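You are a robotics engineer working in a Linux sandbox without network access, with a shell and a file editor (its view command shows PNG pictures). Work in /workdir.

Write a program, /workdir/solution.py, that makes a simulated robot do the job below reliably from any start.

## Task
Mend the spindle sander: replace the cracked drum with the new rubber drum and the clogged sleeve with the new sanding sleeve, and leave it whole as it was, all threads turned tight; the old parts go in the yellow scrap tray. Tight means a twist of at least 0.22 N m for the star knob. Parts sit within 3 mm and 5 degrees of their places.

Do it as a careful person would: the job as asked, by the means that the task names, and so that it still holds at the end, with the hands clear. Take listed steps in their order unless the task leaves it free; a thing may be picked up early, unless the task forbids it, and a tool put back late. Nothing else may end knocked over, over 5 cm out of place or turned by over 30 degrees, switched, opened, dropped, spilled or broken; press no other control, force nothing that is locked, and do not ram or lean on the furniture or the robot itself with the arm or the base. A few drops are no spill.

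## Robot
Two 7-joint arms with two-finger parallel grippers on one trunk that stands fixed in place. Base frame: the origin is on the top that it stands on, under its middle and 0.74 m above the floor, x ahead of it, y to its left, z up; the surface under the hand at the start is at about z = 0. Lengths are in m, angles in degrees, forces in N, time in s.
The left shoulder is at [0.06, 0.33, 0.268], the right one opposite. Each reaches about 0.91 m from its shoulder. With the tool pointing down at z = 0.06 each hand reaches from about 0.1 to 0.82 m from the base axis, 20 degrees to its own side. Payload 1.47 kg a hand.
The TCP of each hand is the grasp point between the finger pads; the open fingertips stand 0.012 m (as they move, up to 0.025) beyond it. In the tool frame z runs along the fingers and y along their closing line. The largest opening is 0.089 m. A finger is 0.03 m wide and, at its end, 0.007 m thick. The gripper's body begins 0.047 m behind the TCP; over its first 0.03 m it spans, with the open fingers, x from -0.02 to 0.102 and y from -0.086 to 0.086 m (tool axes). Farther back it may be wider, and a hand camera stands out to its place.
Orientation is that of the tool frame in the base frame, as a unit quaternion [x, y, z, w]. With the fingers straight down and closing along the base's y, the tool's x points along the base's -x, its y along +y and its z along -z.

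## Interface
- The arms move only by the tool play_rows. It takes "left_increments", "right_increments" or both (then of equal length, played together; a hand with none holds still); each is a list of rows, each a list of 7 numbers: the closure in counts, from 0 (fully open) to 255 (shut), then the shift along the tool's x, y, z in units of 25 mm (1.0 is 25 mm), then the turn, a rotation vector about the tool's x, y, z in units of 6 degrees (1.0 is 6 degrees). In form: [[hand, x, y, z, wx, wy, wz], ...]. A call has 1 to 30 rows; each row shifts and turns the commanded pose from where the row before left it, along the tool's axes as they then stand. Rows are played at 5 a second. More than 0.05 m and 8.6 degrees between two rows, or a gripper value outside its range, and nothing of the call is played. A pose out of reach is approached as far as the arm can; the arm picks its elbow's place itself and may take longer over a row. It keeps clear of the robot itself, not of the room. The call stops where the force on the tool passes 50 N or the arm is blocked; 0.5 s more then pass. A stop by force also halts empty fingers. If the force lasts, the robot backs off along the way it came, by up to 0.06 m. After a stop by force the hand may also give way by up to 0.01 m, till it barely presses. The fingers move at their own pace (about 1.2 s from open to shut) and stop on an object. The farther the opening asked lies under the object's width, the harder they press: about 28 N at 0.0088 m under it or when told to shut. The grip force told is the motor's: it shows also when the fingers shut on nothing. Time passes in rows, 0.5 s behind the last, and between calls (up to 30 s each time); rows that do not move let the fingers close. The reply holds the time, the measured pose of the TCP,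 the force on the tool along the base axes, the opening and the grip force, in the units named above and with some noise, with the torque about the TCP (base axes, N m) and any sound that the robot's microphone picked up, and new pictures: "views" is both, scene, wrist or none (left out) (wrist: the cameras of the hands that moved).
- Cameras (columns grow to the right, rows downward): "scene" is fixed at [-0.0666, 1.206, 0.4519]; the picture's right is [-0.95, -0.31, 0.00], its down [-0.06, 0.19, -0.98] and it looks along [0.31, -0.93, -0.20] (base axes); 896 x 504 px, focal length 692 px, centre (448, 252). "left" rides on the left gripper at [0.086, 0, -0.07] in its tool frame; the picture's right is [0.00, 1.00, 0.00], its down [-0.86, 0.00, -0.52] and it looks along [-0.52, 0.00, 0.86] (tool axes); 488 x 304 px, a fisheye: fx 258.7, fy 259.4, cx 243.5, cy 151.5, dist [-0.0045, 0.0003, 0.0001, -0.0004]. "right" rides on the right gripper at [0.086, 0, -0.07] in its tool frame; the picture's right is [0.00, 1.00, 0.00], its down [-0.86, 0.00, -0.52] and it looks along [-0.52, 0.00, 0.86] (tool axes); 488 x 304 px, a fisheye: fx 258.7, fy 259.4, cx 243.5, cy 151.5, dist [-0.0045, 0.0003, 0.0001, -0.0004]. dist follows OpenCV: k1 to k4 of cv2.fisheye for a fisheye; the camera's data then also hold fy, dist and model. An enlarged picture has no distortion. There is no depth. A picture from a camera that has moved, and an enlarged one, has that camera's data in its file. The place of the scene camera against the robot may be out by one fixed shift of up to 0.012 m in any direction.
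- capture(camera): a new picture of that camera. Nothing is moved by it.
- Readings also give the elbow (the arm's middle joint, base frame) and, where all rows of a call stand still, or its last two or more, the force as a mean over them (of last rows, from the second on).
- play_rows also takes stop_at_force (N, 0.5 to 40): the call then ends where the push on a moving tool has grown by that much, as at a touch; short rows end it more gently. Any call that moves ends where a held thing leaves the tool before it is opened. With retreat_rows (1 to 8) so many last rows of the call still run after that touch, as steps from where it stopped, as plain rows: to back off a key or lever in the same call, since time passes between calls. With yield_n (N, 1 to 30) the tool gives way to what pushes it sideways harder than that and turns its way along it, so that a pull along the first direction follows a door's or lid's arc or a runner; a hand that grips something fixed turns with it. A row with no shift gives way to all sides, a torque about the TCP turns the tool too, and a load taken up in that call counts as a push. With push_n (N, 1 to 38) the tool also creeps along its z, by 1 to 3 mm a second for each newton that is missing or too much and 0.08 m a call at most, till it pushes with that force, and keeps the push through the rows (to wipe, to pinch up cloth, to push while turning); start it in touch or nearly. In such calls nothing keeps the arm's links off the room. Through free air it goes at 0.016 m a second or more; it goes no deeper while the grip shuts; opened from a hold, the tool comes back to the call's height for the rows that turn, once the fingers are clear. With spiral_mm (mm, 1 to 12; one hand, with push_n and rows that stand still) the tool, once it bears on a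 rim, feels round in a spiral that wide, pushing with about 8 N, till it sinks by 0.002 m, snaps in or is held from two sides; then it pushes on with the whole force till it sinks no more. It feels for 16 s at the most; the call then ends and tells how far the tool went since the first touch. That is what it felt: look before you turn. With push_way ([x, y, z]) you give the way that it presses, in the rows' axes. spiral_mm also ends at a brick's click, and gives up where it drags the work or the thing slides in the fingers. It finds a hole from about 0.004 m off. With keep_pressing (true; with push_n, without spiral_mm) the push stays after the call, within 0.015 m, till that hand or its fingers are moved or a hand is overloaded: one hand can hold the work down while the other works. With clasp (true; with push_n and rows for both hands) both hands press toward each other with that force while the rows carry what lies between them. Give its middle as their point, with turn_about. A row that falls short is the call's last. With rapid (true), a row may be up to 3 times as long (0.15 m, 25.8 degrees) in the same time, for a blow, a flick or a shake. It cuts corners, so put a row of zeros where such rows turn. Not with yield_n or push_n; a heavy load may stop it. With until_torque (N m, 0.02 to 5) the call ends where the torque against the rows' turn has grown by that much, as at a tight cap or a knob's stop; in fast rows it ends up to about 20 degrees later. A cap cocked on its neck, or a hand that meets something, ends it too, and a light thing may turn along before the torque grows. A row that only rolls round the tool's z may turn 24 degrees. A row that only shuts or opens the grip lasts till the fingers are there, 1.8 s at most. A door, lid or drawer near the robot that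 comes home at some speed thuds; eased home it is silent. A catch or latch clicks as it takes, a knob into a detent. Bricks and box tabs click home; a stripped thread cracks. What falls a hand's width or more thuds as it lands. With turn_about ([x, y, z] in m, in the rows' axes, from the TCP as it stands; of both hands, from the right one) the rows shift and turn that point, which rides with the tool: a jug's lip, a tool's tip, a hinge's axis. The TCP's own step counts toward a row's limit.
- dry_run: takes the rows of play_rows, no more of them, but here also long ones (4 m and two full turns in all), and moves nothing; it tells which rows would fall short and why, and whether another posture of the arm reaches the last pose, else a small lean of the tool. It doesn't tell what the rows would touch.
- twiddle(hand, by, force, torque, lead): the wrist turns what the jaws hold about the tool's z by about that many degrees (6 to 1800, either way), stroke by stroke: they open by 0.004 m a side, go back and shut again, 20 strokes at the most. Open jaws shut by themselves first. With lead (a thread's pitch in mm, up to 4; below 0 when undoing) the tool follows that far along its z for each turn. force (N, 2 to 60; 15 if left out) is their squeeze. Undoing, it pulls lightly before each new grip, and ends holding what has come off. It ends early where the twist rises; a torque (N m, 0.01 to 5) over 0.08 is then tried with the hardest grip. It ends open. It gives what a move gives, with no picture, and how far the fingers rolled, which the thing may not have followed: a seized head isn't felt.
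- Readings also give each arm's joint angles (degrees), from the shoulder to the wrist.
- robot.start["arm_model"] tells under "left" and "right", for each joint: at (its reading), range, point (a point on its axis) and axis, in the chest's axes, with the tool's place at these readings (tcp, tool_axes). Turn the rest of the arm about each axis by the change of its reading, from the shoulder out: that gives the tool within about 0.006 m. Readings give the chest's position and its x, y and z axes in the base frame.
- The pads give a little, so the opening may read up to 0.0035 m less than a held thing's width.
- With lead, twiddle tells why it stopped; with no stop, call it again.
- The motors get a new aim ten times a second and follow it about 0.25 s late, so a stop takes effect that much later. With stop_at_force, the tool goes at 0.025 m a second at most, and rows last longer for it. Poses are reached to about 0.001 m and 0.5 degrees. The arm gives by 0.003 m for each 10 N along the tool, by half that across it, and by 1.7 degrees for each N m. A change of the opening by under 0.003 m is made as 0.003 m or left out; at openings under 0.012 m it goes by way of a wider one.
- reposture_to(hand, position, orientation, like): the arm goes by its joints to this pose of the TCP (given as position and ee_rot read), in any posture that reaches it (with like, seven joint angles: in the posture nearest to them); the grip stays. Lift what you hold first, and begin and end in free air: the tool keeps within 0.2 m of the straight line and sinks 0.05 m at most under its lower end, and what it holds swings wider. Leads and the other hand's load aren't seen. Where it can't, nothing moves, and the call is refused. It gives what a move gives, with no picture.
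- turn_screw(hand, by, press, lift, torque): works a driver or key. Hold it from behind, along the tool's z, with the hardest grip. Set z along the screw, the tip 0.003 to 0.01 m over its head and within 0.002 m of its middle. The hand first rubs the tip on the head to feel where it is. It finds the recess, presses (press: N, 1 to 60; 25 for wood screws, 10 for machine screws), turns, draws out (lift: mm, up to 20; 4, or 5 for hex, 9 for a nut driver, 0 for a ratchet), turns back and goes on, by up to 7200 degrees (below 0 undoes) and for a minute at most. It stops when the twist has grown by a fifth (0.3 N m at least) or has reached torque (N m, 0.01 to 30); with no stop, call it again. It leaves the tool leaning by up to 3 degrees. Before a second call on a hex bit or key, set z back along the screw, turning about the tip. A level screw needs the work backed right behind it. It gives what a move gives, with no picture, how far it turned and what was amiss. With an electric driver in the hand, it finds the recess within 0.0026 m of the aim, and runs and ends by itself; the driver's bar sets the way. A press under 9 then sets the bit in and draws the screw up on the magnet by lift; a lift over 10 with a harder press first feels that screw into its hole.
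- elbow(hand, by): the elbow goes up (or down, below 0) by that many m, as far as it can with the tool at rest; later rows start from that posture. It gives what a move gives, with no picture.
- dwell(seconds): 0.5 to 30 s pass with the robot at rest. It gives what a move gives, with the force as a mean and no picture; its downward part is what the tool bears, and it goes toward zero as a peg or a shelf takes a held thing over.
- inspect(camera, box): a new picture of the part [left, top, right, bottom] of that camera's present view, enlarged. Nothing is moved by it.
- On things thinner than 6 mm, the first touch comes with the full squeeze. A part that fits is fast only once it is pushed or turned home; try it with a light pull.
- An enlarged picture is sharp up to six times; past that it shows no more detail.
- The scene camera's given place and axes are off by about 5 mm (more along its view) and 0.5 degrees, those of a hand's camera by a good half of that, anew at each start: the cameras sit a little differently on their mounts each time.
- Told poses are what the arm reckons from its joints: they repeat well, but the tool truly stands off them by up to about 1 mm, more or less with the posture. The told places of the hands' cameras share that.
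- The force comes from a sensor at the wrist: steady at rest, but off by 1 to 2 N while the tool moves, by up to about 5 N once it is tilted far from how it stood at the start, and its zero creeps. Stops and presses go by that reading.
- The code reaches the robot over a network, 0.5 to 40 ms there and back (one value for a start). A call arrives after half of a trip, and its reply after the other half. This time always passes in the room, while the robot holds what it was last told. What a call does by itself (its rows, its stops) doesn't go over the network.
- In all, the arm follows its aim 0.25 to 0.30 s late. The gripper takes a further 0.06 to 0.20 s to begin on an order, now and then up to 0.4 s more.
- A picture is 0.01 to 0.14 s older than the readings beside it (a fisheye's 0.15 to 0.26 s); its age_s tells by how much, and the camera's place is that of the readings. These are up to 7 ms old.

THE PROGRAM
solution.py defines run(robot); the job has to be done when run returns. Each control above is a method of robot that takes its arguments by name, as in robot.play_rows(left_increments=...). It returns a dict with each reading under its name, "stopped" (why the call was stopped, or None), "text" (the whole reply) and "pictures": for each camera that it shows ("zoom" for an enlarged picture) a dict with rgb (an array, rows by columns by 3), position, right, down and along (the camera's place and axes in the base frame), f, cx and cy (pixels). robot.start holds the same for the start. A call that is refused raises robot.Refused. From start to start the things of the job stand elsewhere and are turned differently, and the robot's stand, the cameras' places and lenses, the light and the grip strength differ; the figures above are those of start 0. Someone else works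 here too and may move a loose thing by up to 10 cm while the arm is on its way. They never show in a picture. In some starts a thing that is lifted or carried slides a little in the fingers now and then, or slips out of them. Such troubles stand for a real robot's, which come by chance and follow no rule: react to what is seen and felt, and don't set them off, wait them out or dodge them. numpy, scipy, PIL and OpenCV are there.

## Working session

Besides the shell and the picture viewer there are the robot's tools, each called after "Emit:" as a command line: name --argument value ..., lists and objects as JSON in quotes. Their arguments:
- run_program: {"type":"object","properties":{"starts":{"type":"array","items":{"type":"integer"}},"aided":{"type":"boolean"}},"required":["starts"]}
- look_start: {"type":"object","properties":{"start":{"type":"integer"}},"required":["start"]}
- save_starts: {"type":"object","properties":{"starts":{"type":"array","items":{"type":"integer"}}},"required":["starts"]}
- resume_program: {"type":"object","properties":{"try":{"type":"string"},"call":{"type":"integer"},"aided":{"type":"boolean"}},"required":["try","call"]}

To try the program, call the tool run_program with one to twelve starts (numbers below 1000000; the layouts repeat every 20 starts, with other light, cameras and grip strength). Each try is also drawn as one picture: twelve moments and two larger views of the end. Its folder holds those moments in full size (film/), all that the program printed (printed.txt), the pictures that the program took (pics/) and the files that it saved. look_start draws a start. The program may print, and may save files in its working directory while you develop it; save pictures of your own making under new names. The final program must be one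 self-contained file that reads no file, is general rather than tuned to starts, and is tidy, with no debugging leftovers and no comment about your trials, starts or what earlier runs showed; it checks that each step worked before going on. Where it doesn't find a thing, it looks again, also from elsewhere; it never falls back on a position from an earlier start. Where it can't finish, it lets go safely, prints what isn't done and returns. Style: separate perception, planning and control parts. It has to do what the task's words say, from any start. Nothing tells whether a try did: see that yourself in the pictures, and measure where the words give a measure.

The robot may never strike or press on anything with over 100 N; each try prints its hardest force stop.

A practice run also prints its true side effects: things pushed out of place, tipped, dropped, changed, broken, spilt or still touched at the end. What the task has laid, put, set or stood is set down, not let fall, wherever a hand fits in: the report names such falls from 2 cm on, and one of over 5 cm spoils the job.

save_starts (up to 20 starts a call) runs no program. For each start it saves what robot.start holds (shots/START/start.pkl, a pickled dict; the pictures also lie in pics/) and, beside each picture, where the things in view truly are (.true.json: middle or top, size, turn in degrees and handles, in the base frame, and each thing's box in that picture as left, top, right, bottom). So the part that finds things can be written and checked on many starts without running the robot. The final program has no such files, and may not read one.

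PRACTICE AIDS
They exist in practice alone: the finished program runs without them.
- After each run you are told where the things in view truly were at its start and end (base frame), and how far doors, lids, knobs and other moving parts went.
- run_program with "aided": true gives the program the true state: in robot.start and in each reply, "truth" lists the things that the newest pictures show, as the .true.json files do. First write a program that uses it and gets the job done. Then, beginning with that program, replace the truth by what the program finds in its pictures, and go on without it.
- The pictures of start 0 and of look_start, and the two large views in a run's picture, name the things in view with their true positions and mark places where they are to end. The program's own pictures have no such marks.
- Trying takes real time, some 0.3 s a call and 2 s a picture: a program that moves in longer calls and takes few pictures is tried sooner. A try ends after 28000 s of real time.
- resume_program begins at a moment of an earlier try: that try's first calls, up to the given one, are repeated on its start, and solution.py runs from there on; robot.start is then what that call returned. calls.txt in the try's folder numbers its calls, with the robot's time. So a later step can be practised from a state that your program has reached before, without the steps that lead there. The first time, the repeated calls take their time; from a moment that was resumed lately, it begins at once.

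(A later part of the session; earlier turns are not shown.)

```bash
cd /workdir && sed -n 1,290p prog/e_job.py
```

```text
# ======================================================================================
# The job
# ======================================================================================

TIGHT = 0.4  # N m; well over the 0.22 asked for
ATTEMPTS = 10  # for each part's way from one place to the next


class Job:
    def __init__(self, robot):
        self.scene = Scene()
        self.setbacks = (Trouble, robot.Refused)
        self.hands = {side: Hand(robot, side) for side in ARM_BASES}
        self.hand = self.hands["right"]  # the one at work
        self.parked = None  # the side of the other one, once it is out of the way
        self.last_seen = {}  # where each part was, to begin a search there
        self.ruled_out = []  # places where the part at hand seemed to be, but could not be taken
        self.tight = True

    # ---------------------------------------------------------------- getting about

    def use(self, side):
        """Put one hand to work, with the other out of its way."""
        other = other_side(side)
        if self.parked != other:
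            self.parked = None
            for name, stance in ((other, parking(other)), (side, lookouts(side)[0])):
                self.hand = self.hands[name]
                self.hand.swing_to(stance)
            self.parked = other

    def route(self, goal):
        hand = self.hand
        return self.scene.route(hand.side, hand.aim, goal, hand_points(hand.asked, hand.held))

    def travel(self, goal):
        self.hand.move(*self.route(goal))

    def first_in_reach(self, stances, down=0.0):
        """The first of the stances that the arm can reach from above, with a little to spare."""
        for stance in stances[:60]:
            inward = spin(easy_yaw(self.hand.side, stance.tcp)).apply([0.006, 0, -down])
            if self.hand.reaches(self.route(raised(stance, 0.03)) + [stance, Stance(stance.tcp + inward, stance.rot)]):
                return stance
        return None

    # ---------------------------------------------------------------- looking

    def look(self):
        view = self.hand.look()
        self.scene.relief.carve(view)
        return view

    def views_from_above(self):
        """Wide pictures from one lookout after another, by the hand at work and then by the other."""
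        for side in sorted(self.hands, key=lambda side: self.hands[side] is not self.hand):
            for stance in lookouts(side):
                self.use(side)
                self.hand.grip(FULL_OPENING)
                self.hand.rise()
                if self.hand.reaches([stance]):
                    self.hand.move(stance)
                    yield self.look()

    def views_over(self, place, height):
        """Wide pictures of a place from one side after another."""
        hand = self.hand if self.hand.held else self.hands[self.scene.sides_for(place, self.hand.side)[0]]
        opening = hand.asked if hand.held else FULL_OPENING
        for stance in self.scene.overlooks(hand.side, place, height, hand_points(opening, hand.held)):
            self.use(hand.side)
            hand.grip(opening)
            if hand.reaches(self.route(stance)):
                self.travel(stance)
                yield self.look()

    def locate(self, views):
        """Find the sander and the tray, adding pictures from above to the given ones."""
        scene = self.scene
        for count, view in enumerate(self.views_from_above(), 1):
            views.append(view)
            spindle, tray = find_ring(views), find_tray(views)
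            if count >= 2 and spindle is not None and tray is not None:
                break
        else:
            raise Trouble("the sander or the tray is nowhere to be seen")
        scene.table, scene.tray = find_table(views, spindle), tray
        if scene.spindle is None or apart(spindle, scene.spindle) > 0.008:
            scene.move_spindle(spindle)
            for hand in self.hands.values():
                hand.spindle = None

    def survey(self):
        scene, views = self.scene, [hand.first_view() for hand in self.hands.values()]
        for view in views:
            scene.relief.carve(view)
        self.locate(views)
        for part in (OLD_DRUM, OLD_SLEEVE, WASHER, KNOB):
            scene.poses[part] = upright(at(scene.spindle, part.seat))
        for part in NEW_PARTS:
            view = self.look()
            guesses = suggest_resting(view, part, scene.supports(view.eye, scene.spindle, 1.0), 0)
            scene.poses[part] = self.pick_out(part, [guesses]) or self.search(part)
        return True

    def calibrate(self):
        """Look at the red ring from several sides, for the camera's mount and the spindle's exact place."""
        hand, scene = self.hand, self.scene
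        hand.grip(FULL_OPENING)
        (low, high), views = twist_range(hand.side, scene.spindle, 180), []
        for z, twist in ((0.33, low), (0.33, high), (0.25, high), (0.25, (low + high) / 2), (0.25, low)):
            self.travel(twisted(hand.side, at(scene.spindle, z), twist))
            views.append(hand.zoom(at(scene.spindle, TABLE_Z), RING_RADIUS + 0.02))
            if z > 0.3:
                self.look()
        result = calibrate_on_ring(views, scene.spindle)
        if result is None:
            self.locate([])
            raise Trouble("the spindle's ring could not be measured")
        hand.mount, hand.spindle = result

    def examine(self, part, pose, off):
        """Fit a part to an enlarged picture of where it should be. Returns the picture and the pose."""
        view = self.hand.zoom(pose.centre, np.hypot(part.radius, part.half) + 0.008 + off)
        if apart(pose.centre, self.scene.spindle) < 0.004 and tilt_of(part, pose) < 5:
            return view, refine_on_spindle(view, part, pose, self.hand.spindle is not None)
        if self.scene.at_spindle(pose):
            return view, refine_perched(view, part, pose)
        view.cover(self.scene.bodies(part), nearer_than=np.linalg.norm(pose.centre - view.eye) + 0.02)
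        return view, refine_resting(view, part, pose, off)

    def confirm(self, part, expected, off=0.004):
        """Look closely at where a part should be, and note where it is. Raises if it isn't there."""
        self.scene.poses.pop(part, None)
        self.last_seen[part] = expected.centre
        view, pose = self.examine(part, expected, off)
        if match_of(view, part, pose) < SURE:
            raise Trouble("the %s is not where it was expected" % part.name)
        self.scene.poses[part] = pose
        return pose

    def pick_out(self, part, kinds):
        """Examine guesses at a part's pose and return the best fit, or None.

        The kinds of guesses go from usual to odd; an odder one has to be clearly more like the picture.
        """
        best, bar = None, SURE
        for guesses in kinds:
            guesses = [pose for pose in guesses if all(apart(pose.centre, place) > 0.015 for place in self.ruled_out)]
            fits = [self.examine(part, guess, 0.002) for guess in guesses]
            quality, pose = max(((likeness(close, part, pose), pose) for close, pose in fits),
                                key=lambda fit: fit[0], default=(0.0, None))
            if quality > bar:
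                best, bar = pose, quality + 0.04
        return best

    def spot(self, part, view, around, radius):
        """The pose in which a part shows near a place in the wide picture just taken, or None."""
        scene, kinds = self.scene, []
        if apart(around, scene.spindle) < radius:
            kinds = [suggest_on_spindle(view, part, scene.spindle), suggest_perched(view, part, scene.spindle)]
        view.cover(scene.bodies(part))
        supports = scene.supports(view.eye, around, radius)
        return self.pick_out(part, [suggest_resting(view, part, supports, tilt) for tilt in (0, *part.falls)] + kinds)

    def search(self, part):
        """Look for a part round where it last was, then all over the bench, and go close to be sure of it."""
        place = self.last_seen.get(part, self.scene.spindle)
        nearby = self.views_over(place, 0.22) if part in self.last_seen else []
        for views, radius in ((nearby, 0.2), (self.views_from_above(), 1.0)):
            for guess in filter(None, (self.spot(part, view, place, radius) for view in views)):
                for view in islice(self.views_over(guess.centre, 0.15), 2):
                    pose = self.spot(part, view, guess.centre, 0.04)
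                    if pose:
                        return pose
        self.ruled_out.clear()
        self.locate([])
        raise Trouble("the %s is nowhere to be seen" % part.name)

    def check_hold(self):
        """Make sure that the part is still in the fingers."""
        hand = self.hand
        if not hand.grips():
            part, hand.held = hand.held.part, None
            self.last_seen[part] = hand.stance.tcp
            raise Trouble("the %s has left the fingers" % part.name)

    def look_at_load(self, *also):
        """Measure how the part sits in the fingers now. Returns the picture."""
        hand = self.hand
        self.check_hold()
        part, pose = hand.held.part, out_of_tool(hand.held.pose, hand.stance)
        view = hand.zoom(ends_of(part, pose) + list(also), 0.04 if also else 0.03)
        pose, quality = refine_held(view, part, pose)
        if quality > SURE:
            hand.held = Held(part, into_tool(pose, hand.stance))
        return view

    def find_tray_again(self):
        trays = (find_tray([view]) for view in self.views_over(self.scene.tray.centre, 0.33))
        self.scene.tray = next(filter(None, trays), self.scene.tray)

    def check_tray(self):
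        """Make sure that the tray is still under the hand."""
        tray, quality = fit_box([self.look()], "yellow", TRAY_RIM_Z, self.scene.tray, 0.015, 8.0)
        if quality < 0.25 or apart(tray.centre, self.scene.tray.centre) > 0.012:
            self.find_tray_again()
            raise Trouble("the tray has been moved")

    # ---------------------------------------------------------------- taking and putting

    def choose_grasp(self, part):
        """Put a hand to work that can take the part, and return the stance for it."""
        scene = self.scene
        for side in scene.sides_for(scene.poses[part].centre, self.hand.side if part in NEW_PARTS else "right"):
            self.use(side)
            if self.hand.spindle is None:
                self.calibrate()
            scene.move_spindle(self.hand.spindle)
            self.hand.grip(open_width(part))
            stances = scene.grasps(side, part)
            close_in = [stance for stance in stances if wrist_gap(side, stance) < FOLDED_GAP]
            stance = self.first_in_reach([stance for stance in stances if wrist_gap(side, stance) >= FOLDED_GAP])
            if close_in and not stance:
                self.hand.swing_to(Stance(at(close_in[0].tcp, SWING_Z), close_in[0].rot), flipped=True)
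                stance = self.first_in_reach(close_in)
            if stance:
                return stance
        self.ruled_out.append(scene.poses.pop(part).centre)
        raise Trouble("no hand can get at the %s" % part.name)

    def reach_round(self, part):
        """Bring open fingers round a part, looking at it again on the way down. Returns its pose."""
        stance = self.choose_grasp(part)
        hand, scene = self.hand, self.scene
        planned = pose = scene.poses[part]
        rise = stance.tcp[2] - scene.grasp(part, pose, stance.rot).tcp[2]
        for gap, off in ((0.05, 0.006), (0.012, 0.002)):
            top = max(top_of(part, pose), STUD_TOP_Z * scene.on_spindle(pose))
            hover = Stance(at(stance.tcp, top + gap + 0.027), stance.rot)
            if pose is planned:
                self.travel(hover)
            else:
                hand.move(hover, step=0.015)
            pose = self.confirm(part, pose, off)
            if apart(pose.centre, planned.centre) > 0.015:
                raise Trouble("the %s has been moved" % part.name)
            stance = raised(scene.grasp(part, pose, aligned(stance.rot, part, pose)), rise)
        hand.move(Stance(at(stance.tcp, hover.tcp[2]), stance.rot))
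        del scene.poses[part]
        if not hand.ease(stance, force=4) and hand.stance.tcp[2] > stance.tcp[2] + 0.002:
            raise Trouble("the fingers did not get down round the %s (%s)" % (part.name, hand.hitch))
        return pose

    def close_on(self, part, pose):
        """Close the fingers and check by their opening what they hold."""
        hand = self.hand
        hand.grip(part.width - part.squeeze)
        by_hub, by_flange = hand.grips(part.width), hand.grips(2 * part.radius)
        if not (by_hub or by_flange):
            self.ruled_out.append(pose.centre)
            raise Trouble("the fingers did not close on the %s" % part.name)
        if by_hub != by_flange and by_flange != (tilt_of(part, pose) > 90) and not self.scene.on_spindle(pose):
            self.scene.poses[part] = Pose(pose.centre, pose.frame * [1, -1, -1])
            raise Trouble("the %s lies the other way up" % part.name)
        in_tool = into_tool(pose, hand.stance)
        hand.held = Held(part, Pose(in_tool.centre * [1, 0, 1], in_tool.frame))

    def lift(self):
        """Raise the held part off its support, or right off the spindle. Returns whether it came free."""
        hand = self.hand
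        pose = out_of_tool(hand.held.pose, hand.aim)
        to_top = STUD_TOP_Z + 0.008 + hand.held.part.half - pose.centre[2] if self.scene.on_spindle(pose) else 0.0
        came_free = hand.ease(raised(hand.aim, max(to_top, 0.01)), force=15, step=0.005)
        self.check_hold()
        return came_free

    def take(self, part):
        pose = self.reach_round(part)
        if part is KNOB and self.scene.on_spindle(pose):
            self.unscrew(pose)
        else:
            self.close_on(part, pose)
        if not self.lift():
            raise Trouble("the %s does not come free" % part.name)
        self.hand.unflip()

    def let_go(self):
        """Open, rise clear and see that the part stands where it was put."""
        hand = self.hand
        part, pose = hand.held.part, out_of_tool(hand.held.pose, hand.stance)
```

```bash
cd /workdir && sed -n 290,540p prog/e_job.py; cat exp/inject.py src/dev.py lg.sh
```

```text
        part, pose = hand.held.part, out_of_tool(hand.held.pose, hand.stance)
        hand.grip(hand.opening + 0.018)
        hand.held, self.last_seen[part] = None, pose.centre
        hand.move(raised(hand.aim, 0.06), step=0.012)
        if tilt_of(part, pose) < 25:
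            height = pose.centre[2] if self.scene.on_spindle(pose) else self.scene.floor(pose.centre) + part.half
            self.confirm(part, upright(at(pose.centre, height), bearing_of(pose.frame[:, 0])))

    def set_down(self, box, floor_z):
        """Stand the held part on a free spot of the sander's table or of the tray."""
        hand, held = self.hand, self.hand.held
        stance = self.first_in_reach(self.scene.set_downs(hand.side, held, box, floor_z), 0.005)
        if stance is None:
            raise Trouble("there is no spot for the %s" % held.part.name)
        spot = out_of_tool(held.pose, stance).centre
        self.travel(raised(stance, 0.06 if box is self.scene.tray else 0.025))
        self.look_at_load()
        if box is self.scene.tray:
            self.check_tray()
        lean = lean_of(stance.rot) + wrap(righting_lean(hand.held) - righting_lean(held), 180)
        stance = stance_over(hand.held, downward(yaw_of(stance.rot), lean), spot, floor_z)
        hand.move(Stance(at(stance.tcp, hand.aim.tcp[2]), stance.rot))
        if hand.ease(raised(stance, 0.006), force=4, step=0.005):
            hand.ease(raised(stance, -0.012), force=3, step=0.002)
        self.check_hold()
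        if hand.stance.tcp[2] > stance.tcp[2] + 0.012:
            raise Trouble("something is in the way under the %s" % held.part.name)
        self.let_go()

    def line_up(self, twist):
        """Hold the part upright just over the stud, by what the camera shows of both."""
        hand, scene = self.hand, self.scene
        part = hand.held.part
        way_down = STUD_TOP_Z + 0.01 - part.seat + part.half
        stance = self.first_in_reach(scene.fittings(hand.side, hand.held, twist), way_down)
        if stance is None:
            raise Trouble("the %s cannot be brought over the spindle" % part.name)
        self.travel(raised(stance, 0.012))
        for _ in range(4):
            view = self.look_at_load(at(scene.spindle, TABLE_Z))
            place = ring_middle(view, hand.spindle)
            rot = downward(yaw_of(stance.rot), righting_lean(hand.held))
            stance = stance_over(hand.held, rot, hand.spindle if place is None else place, STUD_TOP_Z + 0.008)
            error = max(apart(stance.tcp, hand.aim.tcp) / 0.001, abs(lean_of(rot) - lean_of(hand.aim.rot)))
            hand.move(stance, step=0.01)
            if error < 1.5:
                break

    def lower_on(self, height, force):
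        """Lower the held part along the spindle till it rests with its centre at a height."""
        hand = self.hand

        def left_to_go():
            return out_of_tool(hand.held.pose, hand.stance).centre[2] - height

        for attempt in range(3):
            if attempt:
                hand.feel_in(8)
                self.check_hold()
            if left_to_go() < 0.008 or hand.ease(raised(hand.aim, 0.006 - left_to_go()), force=force):
                hand.ease(raised(hand.aim, -0.004 - left_to_go()), force=4, step=0.002)
            self.check_hold()
            if left_to_go() > 0.002:
                self.look_at_load()
            if left_to_go() < 0.002:
                return
        raise Trouble("the %s does not go down the spindle" % hand.held.part.name)

    def slide_on(self):
        part = self.hand.held.part
        self.line_up(0.0)
        self.lower_on(part.seat, 8 if part.reversible else 4)
        self.let_go()

    # ---------------------------------------------------------------- the star knob

    def regrip_knob(self, height, twist):
        """Open, wind the wrist to the start of a stroke and take the knob again."""
        hand = self.hand
        hand.grip(KNOB.width + 0.012)
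        hand.roll(twist_of(hand.side, hand.aim) - twist)
        hand.move(twisted(hand.side, at(hand.spindle, height + KNOB.reach), twist))
        hand.grip(KNOB.width - KNOB.squeeze)
        if not hand.grips(KNOB.width):
            raise Trouble("the fingers found no knob to turn")

    def unscrew(self, pose):
        """Turn the knob off stroke by stroke; it ends free in the fingers."""
        hand, height = self.hand, pose.centre[2]
        self.tight = False
        for start, end in strokes(hand.side, hand.spindle, pose, 1):
            self.regrip_knob(height, start)
            if not hand.roll(start - end):
                raise Trouble("the star knob could not be turned (%s)" % hand.hitch)
            rise = THREAD_PITCH * (end - start) / 360
            hand.ease(raised(hand.aim, rise), force=15)
            height = min(height + rise, KNOB_LOOSE_Z)
            if not hand.holds_fast():
                pose = upright(hand.aim.tcp - KNOB.reach * UP, yaw_of(hand.aim.rot))
                hand.held = Held(KNOB, into_tool(pose, hand.aim))
                return
        raise Trouble("the star knob does not come off")

    def start_thread(self):
        """Turn the held knob about the stud and make sure that the thread has caught it."""
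        hand, start = self.hand, self.hand.aim
        pivot, turn = at(hand.spindle, 0.0), twist_range(hand.side, hand.spindle)[0] - twist_of(hand.side, start)
        hand.ease(*[Stance(pivot + spin(angle).apply(start.tcp - pivot) + (angle / 360 * THREAD_PITCH - 0.0003) * UP,
                           spin(angle) * start.rot) for angle in np.linspace(0, turn, 16)], force=15)
        self.check_hold()
        if not hand.holds_fast():
            raise Trouble("the star knob has not caught its thread")

    def run_down(self):
        """Screw the knob down from where it sits on the stud, and tighten it."""
        pose = self.reach_round(KNOB)
        hand, height = self.hand, pose.centre[2]
        for start, end in strokes(hand.side, hand.spindle, pose, -1):
            self.regrip_knob(height, start)
            height = max(height - THREAD_PITCH * (start - end) / 360, KNOB.seat)
            if not hand.roll(start - end, until_torque=0.1):
                self.tight = any(hand.tighten(TIGHT) for _ in range(4))
                break
        hand.grip(open_width(KNOB))
        hand.move(Stance(at(hand.spindle, hand.aim.tcp[2] + 0.05), hand.aim.rot), step=0.012)
        self.confirm(KNOB, upright(at(hand.spindle, KNOB.seat)))

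    def screw_on(self):
        self.line_up(MAX_TWIST)
        self.lower_on(KNOB_LOOSE_Z, 4)
        self.start_thread()
        self.let_go()
        self.run_down()

    # ---------------------------------------------------------------- the whole

    def back_out(self):
        """Rise clear after a step that failed, and stand any held part on the sander's table."""
        hand = self.hand
        if not hand.held:
            hand.grip(max(hand.asked, hand.opening + 0.016))
            clear = raised(hand.aim, np.clip(0.4 - hand.aim.tcp[2], 0.001, 0.05))
            if not hand.ease(clear, force=15, step=0.005):
                middle = np.mean(twist_range(hand.side, clear.tcp))
                hand.roll(np.clip(twist_of(hand.side, clear) - middle, -24, 24), stop_at_force=8)
                hand.ease(Stance(clear.tcp, hand.aim.rot), force=15, step=0.005)
            hand.unflip()
        elif self.lift():
            self.set_down(self.scene.table, TABLE_Z)
        else:
            self.let_go()

    def recover(self):
        """Get the hand empty and clear. As a last resort, its load is lowered where it is."""
        for _ in range(3):
            try:
                return self.back_out()
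            except self.setbacks as trouble:
                print("Backing out:", trouble)
                self.scene.variety += 1
        hand = self.hand
        if hand.held:
            hand.ease(Stance(at(hand.aim.tcp, 0.02), hand.aim.rot), force=4)
            self.last_seen[hand.held.part], hand.held = hand.stance.tcp, None
        self.back_out()

    def persist(self, attempt):
        """Repeat an attempt till it finds its work done."""
        self.scene.variety, self.ruled_out = 0, []
        for _ in range(ATTEMPTS):
            try:
                if attempt():
                    return
            except self.setbacks as trouble:
                print("Trying again:", trouble)
                self.scene.variety += 1
                self.recover()
        raise Trouble("%d attempts were not enough" % ATTEMPTS)

    def bring(self, part, is_there, put, sides=("left", "right")):
        """Take a part and put it, till it is seen to be there.

        A part that has fallen over, or that the wrong hand had to fetch, is first stood on the table.
        """
        def attempt():
            if part not in self.scene.poses:
                self.scene.poses[part] = self.search(part)
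            if is_there(self.scene.poses[part]):
                return True
            fallen = tilt_of(part, self.scene.poses[part]) > MAX_LEAN
            self.take(part)
            if fallen or self.hand.side not in sides:
                self.set_down(self.scene.table, TABLE_Z)
            else:
                put()
            return False

        self.persist(attempt)

    def lay_aside(self, part):
        scene = self.scene
        self.bring(part, lambda pose: not scene.at_spindle(pose), lambda: self.set_down(scene.table, TABLE_Z))

    def scrap(self, part):
        scene = self.scene
        self.bring(part, scene.in_tray, lambda: self.set_down(scene.tray, TRAY_FLOOR_Z), ["right"])

    def mount(self, part):
        self.bring(part, lambda pose: self.scene.is_seated(part, pose), self.slide_on)

    def fasten(self):
        self.bring(KNOB, lambda pose: self.tight and self.scene.is_seated(KNOB, pose), self.screw_on)

    def review_scrap(self):
        """Look into the tray once more, and put back an old part that isn't there."""
        self.use("right")
        self.find_tray_again()
        for part in OLD_PARTS:
            view, pose = self.examine(part, self.scene.poses[part], 0.003)
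            if match_of(view, part, pose) < SURE:
                del self.scene.poses[part]
        for part in OLD_PARTS:
            self.scrap(part)

    def steps(self):
        return [("find the sander, the tray and the new parts", lambda: self.persist(self.survey)),
                ("take off the star knob", lambda: self.lay_aside(KNOB)),
                ("take off the clamp washer", lambda: self.lay_aside(WASHER)),
                ("put the clogged sleeve in the tray", lambda: self.scrap(OLD_SLEEVE)),
                ("put the cracked drum in the tray", lambda: self.scrap(OLD_DRUM)),
                ("fit the new rubber drum", lambda: self.mount(NEW_DRUM)),
                ("fit the new sanding sleeve", lambda: self.mount(NEW_SLEEVE)),
                ("refit the clamp washer", lambda: self.mount(WASHER)),
                ("screw the star knob on tight", self.fasten),
                ("see that both old parts are in the tray", self.review_scrap)]


def run(robot):
    job = Job(robot)
    steps = job.steps()
    try:
        while steps:
            steps[0][1]()
            print("Done:", steps.pop(0)[0])
    except job.setbacks as trouble:
        print("Giving up:", trouble)
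        print("Not done:", "; ".join(name for name, _ in steps))

# ---- fault injection (development only)
import zlib as _z, os as _os
_PLAN = __PLAN__
def _run(robot):
    seed = _z.crc32(np.ascontiguousarray(robot.start['pictures']['scene']['rgb']).tobytes())
    rng = np.random.default_rng(seed)
    carries = [(KNOB, 0), (WASHER, 0), (OLD_SLEEVE, 0), (OLD_DRUM, 0), (NEW_DRUM, 0), (NEW_SLEEVE, 0), (WASHER, 1), (KNOB, 1)]
    picks = rng.choice(_PLAN['carries'], _PLAN['count'], replace=False)
    todo = {carries[i]: list(rng.uniform(*_PLAN.get('frac', (0.1, 0.9)), _PLAN.get('times', 1))) for i in picks}
    print('INJECT', [(p.name, k, np.round(f, 2).tolist()) for (p, k), f in todo.items()])
    plain = Job.travel
    def travel(self, goal):
        hand = self.hand
        if hand.held:
            key = (hand.held.part, int(NEW_SLEEVE in self.scene.poses and self.scene.on_spindle(self.scene.poses[NEW_SLEEVE]) and hand.held.part in (KNOB, WASHER)))
            if todo.get(key) and tilt_of(hand.held.part, out_of_tool(hand.held.pose, hand.stance)) < 25:
                frac = todo[key].pop()
                hand.aim = hand.stance
                rows = hand._rows(self.route(goal), 0.03, 8)
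                k = int(np.clip(frac * len(rows), 1, min(len(rows) - 1, 26)))
                asked = hand.asked; hand.asked = hand.opening + 0.012
                opened = hand._row()[0]
                rows = rows[:k] + [[opened] + r[1:] for r in rows[k:k + 3]]
                hand._play(rows)
                hand.aim = hand.stance
                hand.grip(asked)
                raise Trouble('INJECTED drop of %s' % key[0].name)
        return plain(self, goal)
    Job.travel = travel
    plain_search = Job.search
    def search(self, part):
        pose = plain_search(self, part); t = robot.truth.get(part.name)
        print('   FOUND #%d' % robot.n, part.name, pose.centre.round(3), 'tilt %.0f' % tilt_of(part, pose), 'true', t and (t['centre'], t['tilt']))
        return pose
    Job.search = search
    job = Job(robot)
    steps = job.steps()
    try:
        while steps:
            steps[0][1]()
            print("Done:", steps.pop(0)[0])
    except job.setbacks as trouble:
        print("Giving up:", trouble)
        print("Not done:", "; ".join(name for name, _ in steps))


# ---------------------------------------------------------------- development wrapper
import pickle as _pk
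class _Spy:
    def __init__(s, robot):
        s._r = robot; s.start = robot.start; s.Refused = robot.Refused; s.n = 0; s.log = []; s.truth = {}; s.tag = ''
        s._shown = {}
        s._keep('start', {}, robot.start)
    def _keep(s, name, kw, rep):
        for t in rep.get('truth', []):
            if 'centre' in t: s.truth[t['name']] = t
        d = {k: v for k, v in rep.items() if k not in ('pictures', 'text')}
        if rep.get('pictures'):
            d['pictures'] = {c: {**{k: v for k, v in p.items() if k != 'rgb'}, 'png': cv2.imencode('.png', p['rgb'])[1]} for c, p in rep['pictures'].items()}
            job = _JOBS[-1] if _JOBS else None
            if job and hasattr(job, 'hand'):
                h, sc = job.hand, job.scene
                d['state'] = dict(side=h.side, mount=h.mount.copy(), tcp=h.stance.tcp.copy(), quat=h.stance.rot.as_quat(), opening=h.opening,
                                  spindle=sc.spindle, table=sc.table and tuple(sc.table), tray=sc.tray and tuple(sc.tray),
                                  poses={p.name: tuple(v) for p, v in sc.poses.items()}, held=h.held and (h.held.part.name, tuple(h.held.pose)),
                                  relief=sc.relief.heights.astype(np.float16))
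        s.log.append((s.n, name, kw, s.tag, d, {k: dict(v) for k, v in s.truth.items()}))
    def __getattr__(s, name):
        f = getattr(s._r, name)
        def call(**kw):
            rep = f(**kw); s.n += 1; s._keep(name, kw, rep)
            side = kw.get('hand') or ('left' if 'left_increments' in kw else 'right' if 'right_increments' in kw else None)
            ex = {k: v for k, v in rep.items() if not k.startswith(('left_', 'right_', 'chest', 'text', 'pictures', 'time_s', 'stopped', 'truth', 'every row')) and 'joints allow' not in k}
            opt = {k: v for k, v in kw.items() if not k.endswith('increments') and k not in ('hand', 'position', 'orientation', 'like')}
            if name == 'dry_run':
                if ex: _log('  #%d dry %s' % (s.n, str(ex)[:150]))
            elif side:
                R = Rotation.from_quat(rep[side + '_ee_rot']).as_matrix()
                _log('  #%d %s %s %s t%.0f p%s yaw%.0f F%s M%s o%.4f g%.0f J%s %s %s' % (s.n, side[0], name[:7], opt or '', rep['time_s'], rep[side + '_position'], np.degrees(np.arctan2(-R[0, 1], R[1, 1])), rep[side + '_contact_force'], rep[side + '_moment'], rep[side + '_opening'], rep[side + '_grasp_force'], [int(j) for j in rep[side + '_joint angles']], (rep['stopped'] or '')[:110], ex or ''))
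                for t in rep.get('truth', []):
                    if 'centre' not in t or 'board' in t['name']: continue
                    key = (tuple(t['centre']), t['tilt'])
                    if t['name'] in s._shown and s._shown[t['name']] != key:
                        _log('        T %s %s yaw %s tilt %s  in tool %s' % (t['name'], t['centre'], t['yaw'], t['tilt'], np.round(1000 * R.T @ (np.array(t['centre']) - rep[side + '_position']), 1)))
                    s._shown[t['name']] = key
            else:
                _log('  #%d %s %s %s' % (s.n, name, s.tag, opt))
            return rep
        return call
_lines = []
_JOBS = []
_job_init = Job.__init__
def _init(self, robot):
    _JOBS.append(self); _job_init(self, robot)
Job.__init__ = _init
def _log(t): _lines.append(t)
_print = print
def print(*a):
    t = ' '.join(str(x) for x in a); _lines.append(t); _print(t)
_run = run
def run(robot):
    spy = _Spy(robot)
    try: _run(spy)
    finally:
        open('log.txt', 'w').write('\n'.join(_lines) + '\n')
        _pk.dump(spy.log, open('log.pkl', 'wb'))
#!/bin/sh
# compact log: lg.sh run [from to]
sed -n "${2:-1},${3:-100000}p" /workdir/runs/$1/log.txt | sed -e 's/play_ro//; s/stopped in row/STOP/; s/(\(left\|right\) hand): the force on the tool changed.*//; s/{.stop_at_force.: \([0-9]*\)}/f\1/; s/J\[[^]]*\]//; s/, /,/g; s/  */ /g' | cut -c1-200
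```

Emit:
run_program --starts '[76,82,83,90,91,92,93,94]' --aided true

```text
start 76: the program ran to its end; ended at 2873 s after 1458 calls; force stops 0; side effects: none; picture: runs/023_start76/film.png
truly, at the start (base frame, m): new rubber drum middle [0.383, 0.266, 0.03], turned -147.0 degrees; new sanding sleeve middle [0.286, 0.301, 0.03], turned -19.0 degrees; clamp washer middle [0.215, 0.08, 0.17], turned -90.0 degrees; star knob middle [0.215, 0.08, 0.189], turned -90.0 degrees; clogged sleeve middle [0.215, 0.08, 0.134], turned -90.0 degrees; yellow scrap tray top [0.22, -0.175, 0.004], turned -90.0 degrees; oil can middle [0.58, 0.52, 0.093], turned -70.0 degrees; spindle sander middle [0.22, 0.08, 0.093], turned -90.0 degrees
truly, at the end (base frame, m): new sanding sleeve middle [0.215, 0.08, 0.134], turned -71.0 degrees; clamp washer middle [0.215, 0.081, 0.17], turned 83.0 degrees; star knob middle [0.257, 0.018, 0.121], turned 30.0 degrees; cracked drum middle [0.254, -0.222, 0.034], turned -100.0 degrees; clogged sleeve middle [0.23, -0.157, 0.034], turned -114.0 degrees; yellow scrap tray top [0.22, -0.175, 0.004], turned -90.0 degrees; spindle sander middle [0.22, 0.08, 0.093], turned -90.0 degrees; long side board middle [0.185, -0.756, 0.031], turned 0.0 degrees; leaflet middle [0.479, -0.154, 0.133], turned -96.0 degrees
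ar knob', 1, [0.75]), ('clamp washer', 0, [0.16])]
   FOUND #31 new sanding sleeve [0.286 0.301 0.03 ] tilt 0 true ([0.286, 0.301, 0.03], 0)
   FOUND #56 new rubber drum [0.384 0.266 0.03 ] tilt 0 true ([0.383, 0.266, 0.03], 0)
Done: find the sander, the tray and the new parts
Done: take off the star knob
Trying again: INJECTED drop of clamp washer
Backing out: the clamp washer has left the fingers
   FOUND #197 clamp washer [0.17  0.009 0.106] tilt 180 true ([0.17, 0.009, 0.106], 180)
Done: take off the clamp washer
Done: put the clogged sleeve in the tray
Done: put the cracked drum in the tray
Done: fit the new rubber drum
Done: fit the new sanding sleeve
   FOUND #343 clamp washer [0.251 0.139 0.106] tilt 180 true ([0.251, 0.139, 0.106], 180)
Trying again: the right hand was stopped on its way (right hand out of reach, approached as far as the arm can)
   FOUND #389 clamp washer [0.295 0.135 0.106] tilt 0 true ([0.296, 0.135, 0.106], 0)
Trying again: INJECTED drop of clamp washer
Backing out: the clamp washer has left the fingers
   FOUND #421 clamp washer [0.262 0.113 0.106] tilt 0 true ([0.262, 0.114, 0.106], 0)
Trying again: the clamp washer has left the fingers
   FOUND #450 clamp washer [0.262 0.113 0.106] tilt 0 true ([0.262, 0.113, 0.106], 0)
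Done: refit the clamp washer
Trying again: INJECTED drop of star knob
Backing out: the star knob has left the fingers
   FOUND #505 star knob [0.239 0.009 0.113] tilt 180 true ([0.24, 0.009, 0.113], 180)
   FOUND #564 star knob [0.256 0.019 0.12 ] tilt 90 true ([0.257, 0.018, 0.121], 90)
Trying again: no hand can get at the star knob
   FOUND #659 star knob [ 0.396 -0.159  0.02 ] tilt 90 true ([0.257, 0.018, 0.121], 90)
Trying again: no hand can get at the star knob
   FOUND #832 star knob [ 0.407 -0.085  0.02 ] tilt 90 true ([0.257, 0.018, 0.121], 90)
Trying again: no hand can get at the star knob
Trying again: the star knob is nowhere to be seen
   FOUND #1074 star knob [0.257 0.019 0.12 ] tilt 90 true ([0.257, 0.018, 0.121], 90)
Trying again: no hand can get at the star knob
   FOUND #1176 star knob [ 0.395 -0.159  0.02 ] tilt 90 true ([0.257, 0.018, 0.121], 90)
Trying again: no hand can get at the star knob
Trying again: the star knob is nowhere to be seen
   FOUND #1445 star knob [0.257 0.019 0.12 ] tilt 90 true ([0.257, 0.018, 0.121], 90)
Trying again: no hand can get at the star knob
Giving up: 10 attempts were not enough
Not done: screw the star knob on tight; see that both old parts are in the tray

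start 82: the program ran to its end; ended at 2491 s after 1056 calls; force stops 0; side effects: none; picture: runs/023_start82/film.png
truly, at the start (base frame, m): new rubber drum middle [0.42, 0.014, 0.03], turned 163.0 degrees; new sanding sleeve middle [0.184, 0.211, 0.03], turned -57.0 degrees; clamp washer middle [0.265, -0.07, 0.17], turned -90.0 degrees; star knob middle [0.265, -0.07, 0.189], turned -90.0 degrees; clogged sleeve middle [0.265, -0.07, 0.134], turned -90.0 degrees; yellow scrap tray top [0.27, -0.325, 0.004], turned -90.0 degrees; spindle sander middle [0.27, -0.07, 0.093], turned -90.0 degrees; yellow scrap tray middle [0.27, -0.325, 0.018], turned -90.0 degrees; leaflet middle [0.53, -0.366, 0.133], turned -88.0 degrees
truly, at the end (base frame, m): new sanding sleeve middle [0.265, -0.07, 0.134], turned -77.0 degrees; clamp washer middle [0.266, -0.07, 0.17], turned -103.0 degrees; star knob middle [0.305, -0.009, 0.121], turned 96.0 degrees; cracked drum middle [0.291, -0.29, 0.034], turned -132.0 degrees; clogged sleeve middle [0.302, -0.37, 0.034], turned -150.0 degrees; yellow scrap tray top [0.27, -0.325, 0.004], turned -90.0 degrees; spindle sander middle [0.27, -0.07, 0.093], turned -90.0 degrees
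INJECT [('clamp washer', 0, [0.77]), ('star knob', 1, [0.66]), ('star knob', 0, [0.58])]
   FOUND #31 new sanding sleeve [0.186 0.208 0.03 ] tilt 0 true ([0.184, 0.211, 0.03], 0)
   FOUND #55 new rubber drum [0.421 0.01  0.03 ] tilt 0 true ([0.42, 0.014, 0.03], 0)
Done: find the sander, the tray and the new parts
Trying again: INJECTED drop of star knob
Backing out: the star knob has left the fingers
   FOUND #177 star knob [0.041 0.089 0.013] tilt 0 true ([0.043, 0.096, 0.013], 180)
Done: take off the star knob
Trying again: INJECTED drop of clamp washer
Backing out: the clamp washer has left the fingers
   FOUND #214 clamp washer [0.224 0.017 0.106] tilt 0 true ([0.224, 0.017, 0.106], 0)
Done: take off the clamp washer
Done: put the clogged sleeve in the tray
Done: put the cracked drum in the tray
Done: fit the new rubber drum
Done: fit the new sanding sleeve
Done: refit the clamp washer
Trying again: no hand can get at the star knob
   FOUND #453 star knob [ 0.449 -0.31   0.02 ] tilt 90 true ([0.043, 0.096, 0.013], 180)
Trying again: the star knob is not where it was expected
   FOUND #487 star knob [ 0.449 -0.313  0.02 ] tilt 90 true ([0.043, 0.096, 0.013], 180)
Trying again: the star knob has been moved
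Trying again: the star knob is not where it was expected
   FOUND #637 star knob [ 0.445 -0.334  0.02 ] tilt 90 true ([0.043, 0.096, 0.013], 180)
Trying again: the star knob is not where it was expected
   FOUND #670 star knob [ 0.449 -0.314  0.02 ] tilt 90 true ([0.043, 0.096, 0.013], 180)
Trying again: the star knob has been moved
Trying again: the star knob is not where it was expected
Trying again: the star knob is nowhere to be seen
   FOUND #900 star knob [0.043 0.095 0.013] tilt 180 true ([0.043, 0.096, 0.013], 180)
   FOUND #1047 star knob [ 0.447 -0.319  0.02 ] tilt 90 true ([0.305, -0.009, 0.121], 90)
Trying again: the star knob is not where it was expected
Giving up: 10 attempts were not enough
Not done: screw the star knob on tight; see that both old parts are in the tray

start 83: the program ran to its end; ended at 775 s after 530 calls; force stops 0; side effects: none; picture: runs/023_start83/film.png
truly, at the start (base frame, m): new rubber drum middle [0.374, 0.276, 0.03], turned 75.0 degrees; new sanding sleeve middle [0.191, 0.287, 0.03], turned -52.0 degrees; clamp washer middle [0.215, 0.08, 0.17], turned -90.0 degrees; star knob middle [0.215, 0.08, 0.189], turned -90.0 degrees; clogged sleeve middle [0.215, 0.08, 0.134], turned -90.0 degrees; yellow scrap tray top [0.22, -0.175, 0.004], turned -90.0 degrees; oil can middle [0.58, 0.521, 0.093], turned -70.0 degrees; spindle sander middle [0.22, 0.08, 0.093], turned -90.0 degrees
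truly, at the end (base frame, m): new rubber drum middle [0.215, 0.08, 0.134], turned 26.0 degrees; new sanding sleeve middle [0.216, 0.08, 0.134], turned -132.0 degrees; clamp washer middle [0.215, 0.08, 0.17], turned -88.0 degrees; star knob middle [0.215, 0.08, 0.189], turned -73.0 degrees; cracked drum middle [0.254, -0.224, 0.034], turned -101.0 degrees; clogged sleeve middle [0.231, -0.16, 0.034], turned -114.0 degrees; yellow scrap tray top [0.22, -0.175, 0.004], turned -90.0 degrees; yellow scrap tray middle [0.22, -0.175, 0.018], turned -90.0 degrees; leaflet middle [0.461, -0.233, 0.133], turned -99.0 degrees; spindle sander middle [0.22, 0.08, 0.093], turned -90.0 degrees
INJECT [('star knob', 0, [0.7]), ('star knob', 1, [0.33]), ('clamp washer', 1, [0.12])]
   FOUND #32 new sanding sleeve [0.19  0.285 0.03 ] tilt 0 true ([0.191, 0.287, 0.03], 0)
   FOUND #59 new rubber drum [0.374 0.275 0.03 ] tilt 0 true ([0.374, 0.276, 0.03], 0)
Done: find the sander, the tray and the new parts
Trying again: INJECTED drop of star knob
Backing out: the star knob has left the fingers
   FOUND #191 star knob [0.25  0.005 0.113] tilt 0 true ([0.249, 0.005, 0.113], 0)
Done: take off the star knob
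Done: take off the clamp washer
Done: put the clogged sleeve in the tray
Done: put the cracked drum in the tray
Done: fit the new rubber drum
Trying again: the new sanding sleeve is not where it was expected
   FOUND #307 new sanding sleeve [0.263 0.349 0.03 ] tilt 0 true ([0.263, 0.349, 0.03], 0)
Done: fit the new sanding sleeve
Trying again: INJECTED drop of clamp washer
Backing out: the clamp washer has left the fingers
   FOUND #361 clamp washer [ 0.154 -0.006  0.106] tilt 0 true ([0.154, -0.006, 0.106], 0)
Done: refit the clamp washer
Trying again: INJECTED drop of star knob
Backing out: the star knob has left the fingers
   FOUND #420 star knob [0.241 0.025 0.113] tilt 0 true ([0.24, 0.026, 0.113], 0)
Trying again: the star knob has not caught its thread
Done: screw the star knob on tight
Done: see that both old parts are in the tray

start 90: the program ran to its end; ended at 782 s after 563 calls; force stops 0; side effects: none; picture: runs/023_start90/film.png
truly, at the start (base frame, m): new rubber drum middle [0.363, 0.388, 0.03], turned -111.0 degrees; new sanding sleeve middle [0.275, 0.362, 0.03], turned -60.0 degrees; clamp washer middle [0.215, 0.13, 0.17], turned -90.0 degrees; star knob middle [0.215, 0.13, 0.189], turned -90.0 degrees; clogged sleeve middle [0.215, 0.13, 0.134], turned -90.0 degrees; yellow scrap tray top [0.22, -0.125, 0.004], turned -90.0 degrees
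truly, at the end (base frame, m): new rubber drum middle [0.215, 0.13, 0.134], turned -178.0 degrees; new sanding sleeve middle [0.216, 0.129, 0.134], turned -128.0 degrees; clamp washer middle [0.211, 0.119, 0.184], turned -80.0 degrees; star knob middle [0.242, 0.04, 0.116], turned -120.0 degrees; cracked drum middle [0.256, -0.175, 0.034], turned -123.0 degrees; clogged sleeve middle [0.203, -0.125, 0.034], turned -107.0 degrees; yellow scrap tray top [0.22, -0.125, 0.004], turned -90.0 degrees; spindle sander middle [0.22, 0.13, 0.093], turned -90.0 degrees; yellow scrap tray middle [0.22, -0.125, 0.018], turned -90.0 degrees; leaflet middle [0.505, -0.103, 0.133], turned -91.0 degrees
INJECT [('clamp washer', 0, [0.56]), ('star knob', 0, [0.63]), ('clamp washer', 1, [0.83])]
   FOUND #32 new sanding sleeve [0.272 0.362 0.03 ] tilt 0 true ([0.275, 0.362, 0.03], 0)
Done: find the sander, the tray and the new parts
Trying again: INJECTED drop of star knob
Backing out: the star knob has left the fingers
   FOUND #246 star knob [0.242 0.04  0.116] tilt 50 true ([0.242, 0.04, 0.116], 50)
Done: take off the star knob
Trying again: INJECTED drop of clamp washer
Backing out: the clamp washer has left the fingers
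   FOUND #283 clamp washer [0.154 0.041 0.106] tilt 0 true ([0.154, 0.041, 0.106], 0)
Done: take off the clamp washer
Done: put the clogged sleeve in the tray
Done: put the cracked drum in the tray
Done: fit the new rubber drum
Done: fit the new sanding sleeve
Trying again: INJECTED drop of clamp washer
Backing out: the clamp washer has left the fingers
   FOUND #418 clamp washer [0.211 0.119 0.183] tilt 54 true ([0.212, 0.119, 0.183], 54)
Trying again: the clamp washer lies the other way up
Trying again: the clamp washer is not where it was expected
   FOUND #453 clamp washer [0.212 0.119 0.183] tilt 54 true ([0.212, 0.119, 0.183], 54)
Trying again: the clamp washer lies the other way up
Trying again: the clamp washer is not where it was expected
   FOUND #486 clamp washer [0.212 0.119 0.183] tilt 54 true ([0.212, 0.119, 0.183], 54)
Trying again: the clamp washer lies the other way up
Trying again: the clamp washer is not where it was expected
   FOUND #519 clamp washer [0.211 0.119 0.183] tilt 54 true ([0.211, 0.119, 0.184], 54)
Trying again: the clamp washer lies the other way up
Trying again: the clamp washer is not where it was expected
   FOUND #552 clamp washer [0.211 0.119 0.183] tilt 54 true ([0.211, 0.119, 0.184], 54)
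Trying again: the clamp washer lies the other way up
Giving up: 10 attempts were not enough
Not done: refit the clamp washer; screw the star knob on tight; see that both old parts are in the tray

start 91: the program ran to its end; ended at 668 s after 442 calls; force stops 0; side effects: none; picture: runs/023_start91/film.png
truly, at the start (base frame, m): new rubber drum middle [0.409, 0.237, 0.03], turned 74.0 degrees; new sanding sleeve middle [0.318, 0.188, 0.03], turned -17.0 degrees; clamp washer middle [0.265, -0.02, 0.17], turned -90.0 degrees; star knob middle [0.265, -0.02, 0.189], turned -90.0 degrees; clogged sleeve middle [0.265, -0.02, 0.134], turned -90.0 degrees; yellow scrap tray top [0.27, -0.275, 0.004], turned -90.0 degrees; spindle sander middle [0.27, -0.02, 0.093], turned -90.0 degrees; leaflet middle [0.535, -0.293, 0.133], turned -82.0 degrees; yellow scrap tray middle [0.27, -0.275, 0.018], turned -90.0 degrees
truly, at the end (base frame, m): new rubber drum middle [0.265, -0.02, 0.134], turned 29.0 degrees; new sanding sleeve middle [0.265, -0.019, 0.134], turned -137.0 degrees; clamp washer middle [0.264, -0.02, 0.17], turned 8.0 degrees; star knob middle [0.265, -0.02, 0.189], turned 99.0 degrees; cracked drum middle [0.303, -0.325, 0.034], turned -82.0 degrees; clogged sleeve middle [0.29, -0.259, 0.034], turned -129.0 degrees; yellow scrap tray top [0.27, -0.275, 0.004], turned -90.0 degrees; yellow scrap tray middle [0.27, -0.275, 0.018], turned -90.0 degrees; leaflet middle [0.535, -0.293, 0.133], turned -82.0 degrees; spindle sander middle [0.27, -0.02, 0.093], turned -90.0 degrees
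INJECT [('clamp washer', 0, [0.71]), ('clamp washer', 1, [0.62]), ('star knob', 1, [0.13])]
   FOUND #30 new sanding sleeve [0.313 0.188 0.03 ] tilt 0 true ([0.318, 0.188, 0.03], 0)
Done: find the sander, the tray and the new parts
Done: take off the star knob
Trying again: INJECTED drop of clamp washer
Backing out: the clamp washer has left the fingers
   FOUND #176 clamp washer [ 0.329 -0.107  0.106] tilt 0 true ([0.33, -0.106, 0.106], 0)
Done: take off the clamp washer
Done: put the clogged sleeve in the tray
Done: put the cracked drum in the tray
Done: fit the new rubber drum
Done: fit the new sanding sleeve
Trying again: INJECTED drop of clamp washer
Backing out: the clamp washer has left the fingers
   FOUND #307 clamp washer [ 0.293 -0.061  0.106] tilt 0 true ([0.294, -0.06, 0.106], 0)
Done: refit the clamp washer
Trying again: INJECTED drop of star knob
Backing out: the star knob has left the fingers
   FOUND #362 star knob [0.306 0.044 0.113] tilt 0 true ([0.307, 0.044, 0.113], 0)
Done: screw the star knob on tight
Done: see that both old parts are in the tray

start 92: the program ran to its end; ended at 595 s after 432 calls; force stops 0; side effects: none; picture: runs/023_start92/film.png
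truly, at the start (base frame, m): new rubber drum middle [0.166, 0.243, 0.03], turned -37.0 degrees; new sanding sleeve middle [0.276, 0.211, 0.03], turned -132.0 degrees; clamp washer middle [0.265, 0.03, 0.17], turned -90.0 degrees; star knob middle [0.265, 0.03, 0.189], turned -90.0 degrees; clogged sleeve middle [0.265, 0.03, 0.134], turned -90.0 degrees; yellow scrap tray top [0.27, -0.225, 0.004], turned -90.0 degrees; spindle sander middle [0.27, 0.03, 0.093], turned -90.0 degrees; leaflet middle [0.568, -0.195, 0.133], turned -93.0 degrees
truly, at the end (base frame, m): new rubber drum middle [0.166, 0.243, 0.03], turned -37.0 degrees; new sanding sleeve middle [0.276, 0.211, 0.03], turned -132.0 degrees; clamp washer middle [0.309, 0.083, 0.106], turned -78.0 degrees; cracked drum middle [0.33, -0.058, 0.13], turned -45.0 degrees; clogged sleeve middle [0.271, -0.223, 0.034], turned -124.0 degrees; yellow scrap tray top [0.27, -0.225, 0.004], turned -90.0 degrees; spindle sander middle [0.27, 0.03, 0.093], turned -90.0 degrees; yellow scrap tray middle [0.27, -0.225, 0.018], turned -90.0 degrees; leaflet middle [0.568, -0.195, 0.133], turned -93.0 degrees
INJECT [('clamp washer', 1, [0.11]), ('star knob', 0, [0.78]), ('clamp washer', 0, [0.52])]
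   FOUND #29 new sanding sleeve [0.277 0.213 0.03 ] tilt 0 true ([0.276, 0.211, 0.03], 0)
Done: find the sander, the tray and the new parts
Trying again: INJECTED drop of star knob
Backing out: the star knob has left the fingers
   FOUND #178 star knob [ 0.254 -0.084  0.02 ] tilt 90 true ([0.253, -0.084, 0.02], 90)
Done: take off the star knob
Trying again: INJECTED drop of clamp washer
Backing out: the clamp washer has left the fingers
   FOUND #212 clamp washer [0.309 0.082 0.106] tilt 0 true ([0.309, 0.083, 0.106], 0)
Done: take off the clamp washer
Done: put the clogged sleeve in the tray
Trying again: there is no spot for the cracked drum
Trying again: there is no spot for the cracked drum
Trying again: there is no spot for the cracked drum
Trying again: there is no spot for the cracked drum
Trying again: there is no spot for the cracked drum
Trying again: there is no spot for the cracked drum
Trying again: there is no spot for the cracked drum
Trying again: there is no spot for the cracked drum
Trying again: there is no spot for the cracked drum
Trying again: there is no spot for the cracked drum
Giving up: 10 attempts were not enough
Not done: put the cracked drum in the tray; fit the new rubber drum; fit the new sanding sleeve; refit the clamp washer; screw the star knob on tight; see that both old parts are in the tray

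start 93: the program ran to its end; ended at 690 s after 483 calls; force stops 0; side effects: none; picture: runs/023_start93/film.png
truly, at the start (base frame, m): new rubber drum middle [0.163, 0.256, 0.03], turned 164.0 degrees; new sanding sleeve middle [0.384, 0.287, 0.03], turned -140.0 degrees; clamp washer middle [0.215, -0.02, 0.17], turned -90.0 degrees; star knob middle [0.215, -0.02, 0.189], turned -90.0 degrees; clogged sleeve middle [0.215, -0.02, 0.134], turned -90.0 degrees; yellow scrap tray top [0.22, -0.275, 0.004], turned -90.0 degrees; leaflet middle [0.501, -0.226, 0.133], turned -89.0 degrees
truly, at the end (base frame, m): new rubber drum middle [0.215, -0.02, 0.134], turned -136.0 degrees; new sanding sleeve middle [0.215, -0.021, 0.134], turned 161.0 degrees; clamp washer middle [0.215, -0.019, 0.17], turned -80.0 degrees; star knob middle [0.215, -0.02, 0.189], turned 110.0 degrees; cracked drum middle [0.251, -0.317, 0.034], turned -150.0 degrees; clogged sleeve middle [0.248, -0.237, 0.034], turned -127.0 degrees; yellow scrap tray top [0.22, -0.275, 0.004], turned -90.0 degrees; yellow scrap tray middle [0.22, -0.275, 0.018], turned -90.0 degrees; spindle sander middle [0.22, -0.02, 0.093], turned -90.0 degrees; leaflet middle [0.501, -0.226, 0.133], turned -89.0 degrees
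INJECT [('star knob', 1, [0.12]), ('clamp washer', 1, [0.13]), ('clamp washer', 0, [0.77])]
   FOUND #34 new sanding sleeve [0.384 0.286 0.03 ] tilt 0 true ([0.384, 0.287, 0.03], 0)
Done: find the sander, the tray and the new parts
Done: take off the star knob
Trying again: INJECTED drop of clamp washer
Backing out: the clamp washer has left the fingers
   FOUND #178 clamp washer [0.174 0.043 0.106] tilt 0 true ([0.175, 0.044, 0.106], 0)
Done: take off the clamp washer
Done: put the clogged sleeve in the tray
Done: put the cracked drum in the tray
Trying again: the new rubber drum is not where it was expected
   FOUND #261 new rubber drum [0.114 0.19  0.03 ] tilt 0 true ([0.114, 0.19, 0.03], 0)
Done: fit the new rubber drum
Done: fit the new sanding sleeve
Trying again: INJECTED drop of clamp washer
Backing out: the clamp washer has left the fingers
   FOUND #342 clamp washer [0.175 0.044 0.106] tilt 0 true ([0.175, 0.044, 0.106], 0)
Done: refit the clamp washer
Trying again: INJECTED drop of star knob
Backing out: the star knob has left the fingers
   FOUND #403 star knob [0.255 0.045 0.113] tilt 0 true ([0.256, 0.045, 0.113], 0)
Done: screw the star knob on tight
Done: see that both old parts are in the tray

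start 94: the program ran to its end; ended at 1764 s after 1066 calls; force stops 0; side effects: none; picture: runs/023_start94/film.png
truly, at the start (base frame, m): new rubber drum middle [0.199, 0.302, 0.03], turned 83.0 degrees; new sanding sleeve middle [0.3, 0.279, 0.03], turned -62.0 degrees; clamp washer middle [0.165, 0.08, 0.17], turned -90.0 degrees; star knob middle [0.165, 0.08, 0.189], turned -90.0 degrees; clogged sleeve middle [0.165, 0.08, 0.134], turned -90.0 degrees; yellow scrap tray top [0.17, -0.175, 0.004], turned -90.0 degrees; leaflet middle [0.449, -0.121, 0.133], turned -82.0 degrees; oil can middle [0.53, 0.52, 0.093], turned -70.0 degrees
truly, at the end (base frame, m): new sanding sleeve middle [0.165, 0.08, 0.134], turned -132.0 degrees; clamp washer middle [0.165, 0.079, 0.17], turned -97.0 degrees; star knob middle [0.305, 0.127, 0.02], turned 63.0 degrees; cracked drum middle [0.138, -0.141, 0.034], turned -128.0 degrees; clogged sleeve middle [0.203, -0.142, 0.034], turned -143.0 degrees; yellow scrap tray top [0.17, -0.175, 0.004], turned -90.0 degrees; spindle sander middle [0.17, 0.08, 0.093], turned -90.0 degrees; leaflet middle [0.449, -0.121, 0.133], turned -82.0 degrees
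INJECT [('clamp washer', 0, [0.5]), ('star knob', 0, [0.22]), ('star knob', 1, [0.16])]
   FOUND #31 new sanding sleeve [0.298 0.276 0.03 ] tilt 0 true ([0.3, 0.279, 0.03], 0)
Done: find the sander, the tray and the new parts
Trying again: INJECTED drop of star knob
Backing out: the star knob has left the fingers
   FOUND #162 star knob [0.186 0.02  0.113] tilt 180 true ([0.186, 0.02, 0.113], 180)
Done: take off the star knob
Trying again: INJECTED drop of clamp washer
Backing out: the clamp washer has left the fingers
   FOUND #197 clamp washer [0.112 0.001 0.106] tilt 0 true ([0.112, 0.001, 0.106], 0)
Done: take off the clamp washer
Done: put the clogged sleeve in the tray
Done: put the cracked drum in the tray
Done: fit the new rubber drum
Done: fit the new sanding sleeve
Done: refit the clamp washer
   FOUND #376 star knob [0.305 0.127 0.02 ] tilt 90 true ([0.305, 0.127, 0.02], 90)
Trying again: no hand can get at the star knob
Trying again: the star knob is nowhere to be seen
   FOUND #622 star knob [0.305 0.127 0.02 ] tilt 90 true ([0.305, 0.127, 0.02], 90)
Trying again: the spindle's ring could not be measured
Trying again: the spindle's ring could not be measured
Trying again: the spindle's ring could not be measured
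Trying again: the spindle's ring could not be measured
Trying again: the spindle's ring could not be measured
Trying again: the spindle's ring could not be measured
Trying again: the spindle's ring could not be measured
Giving up: 10 attempts were not enough
Not done: screw the star knob on tight; see that both old parts are in the tray
```

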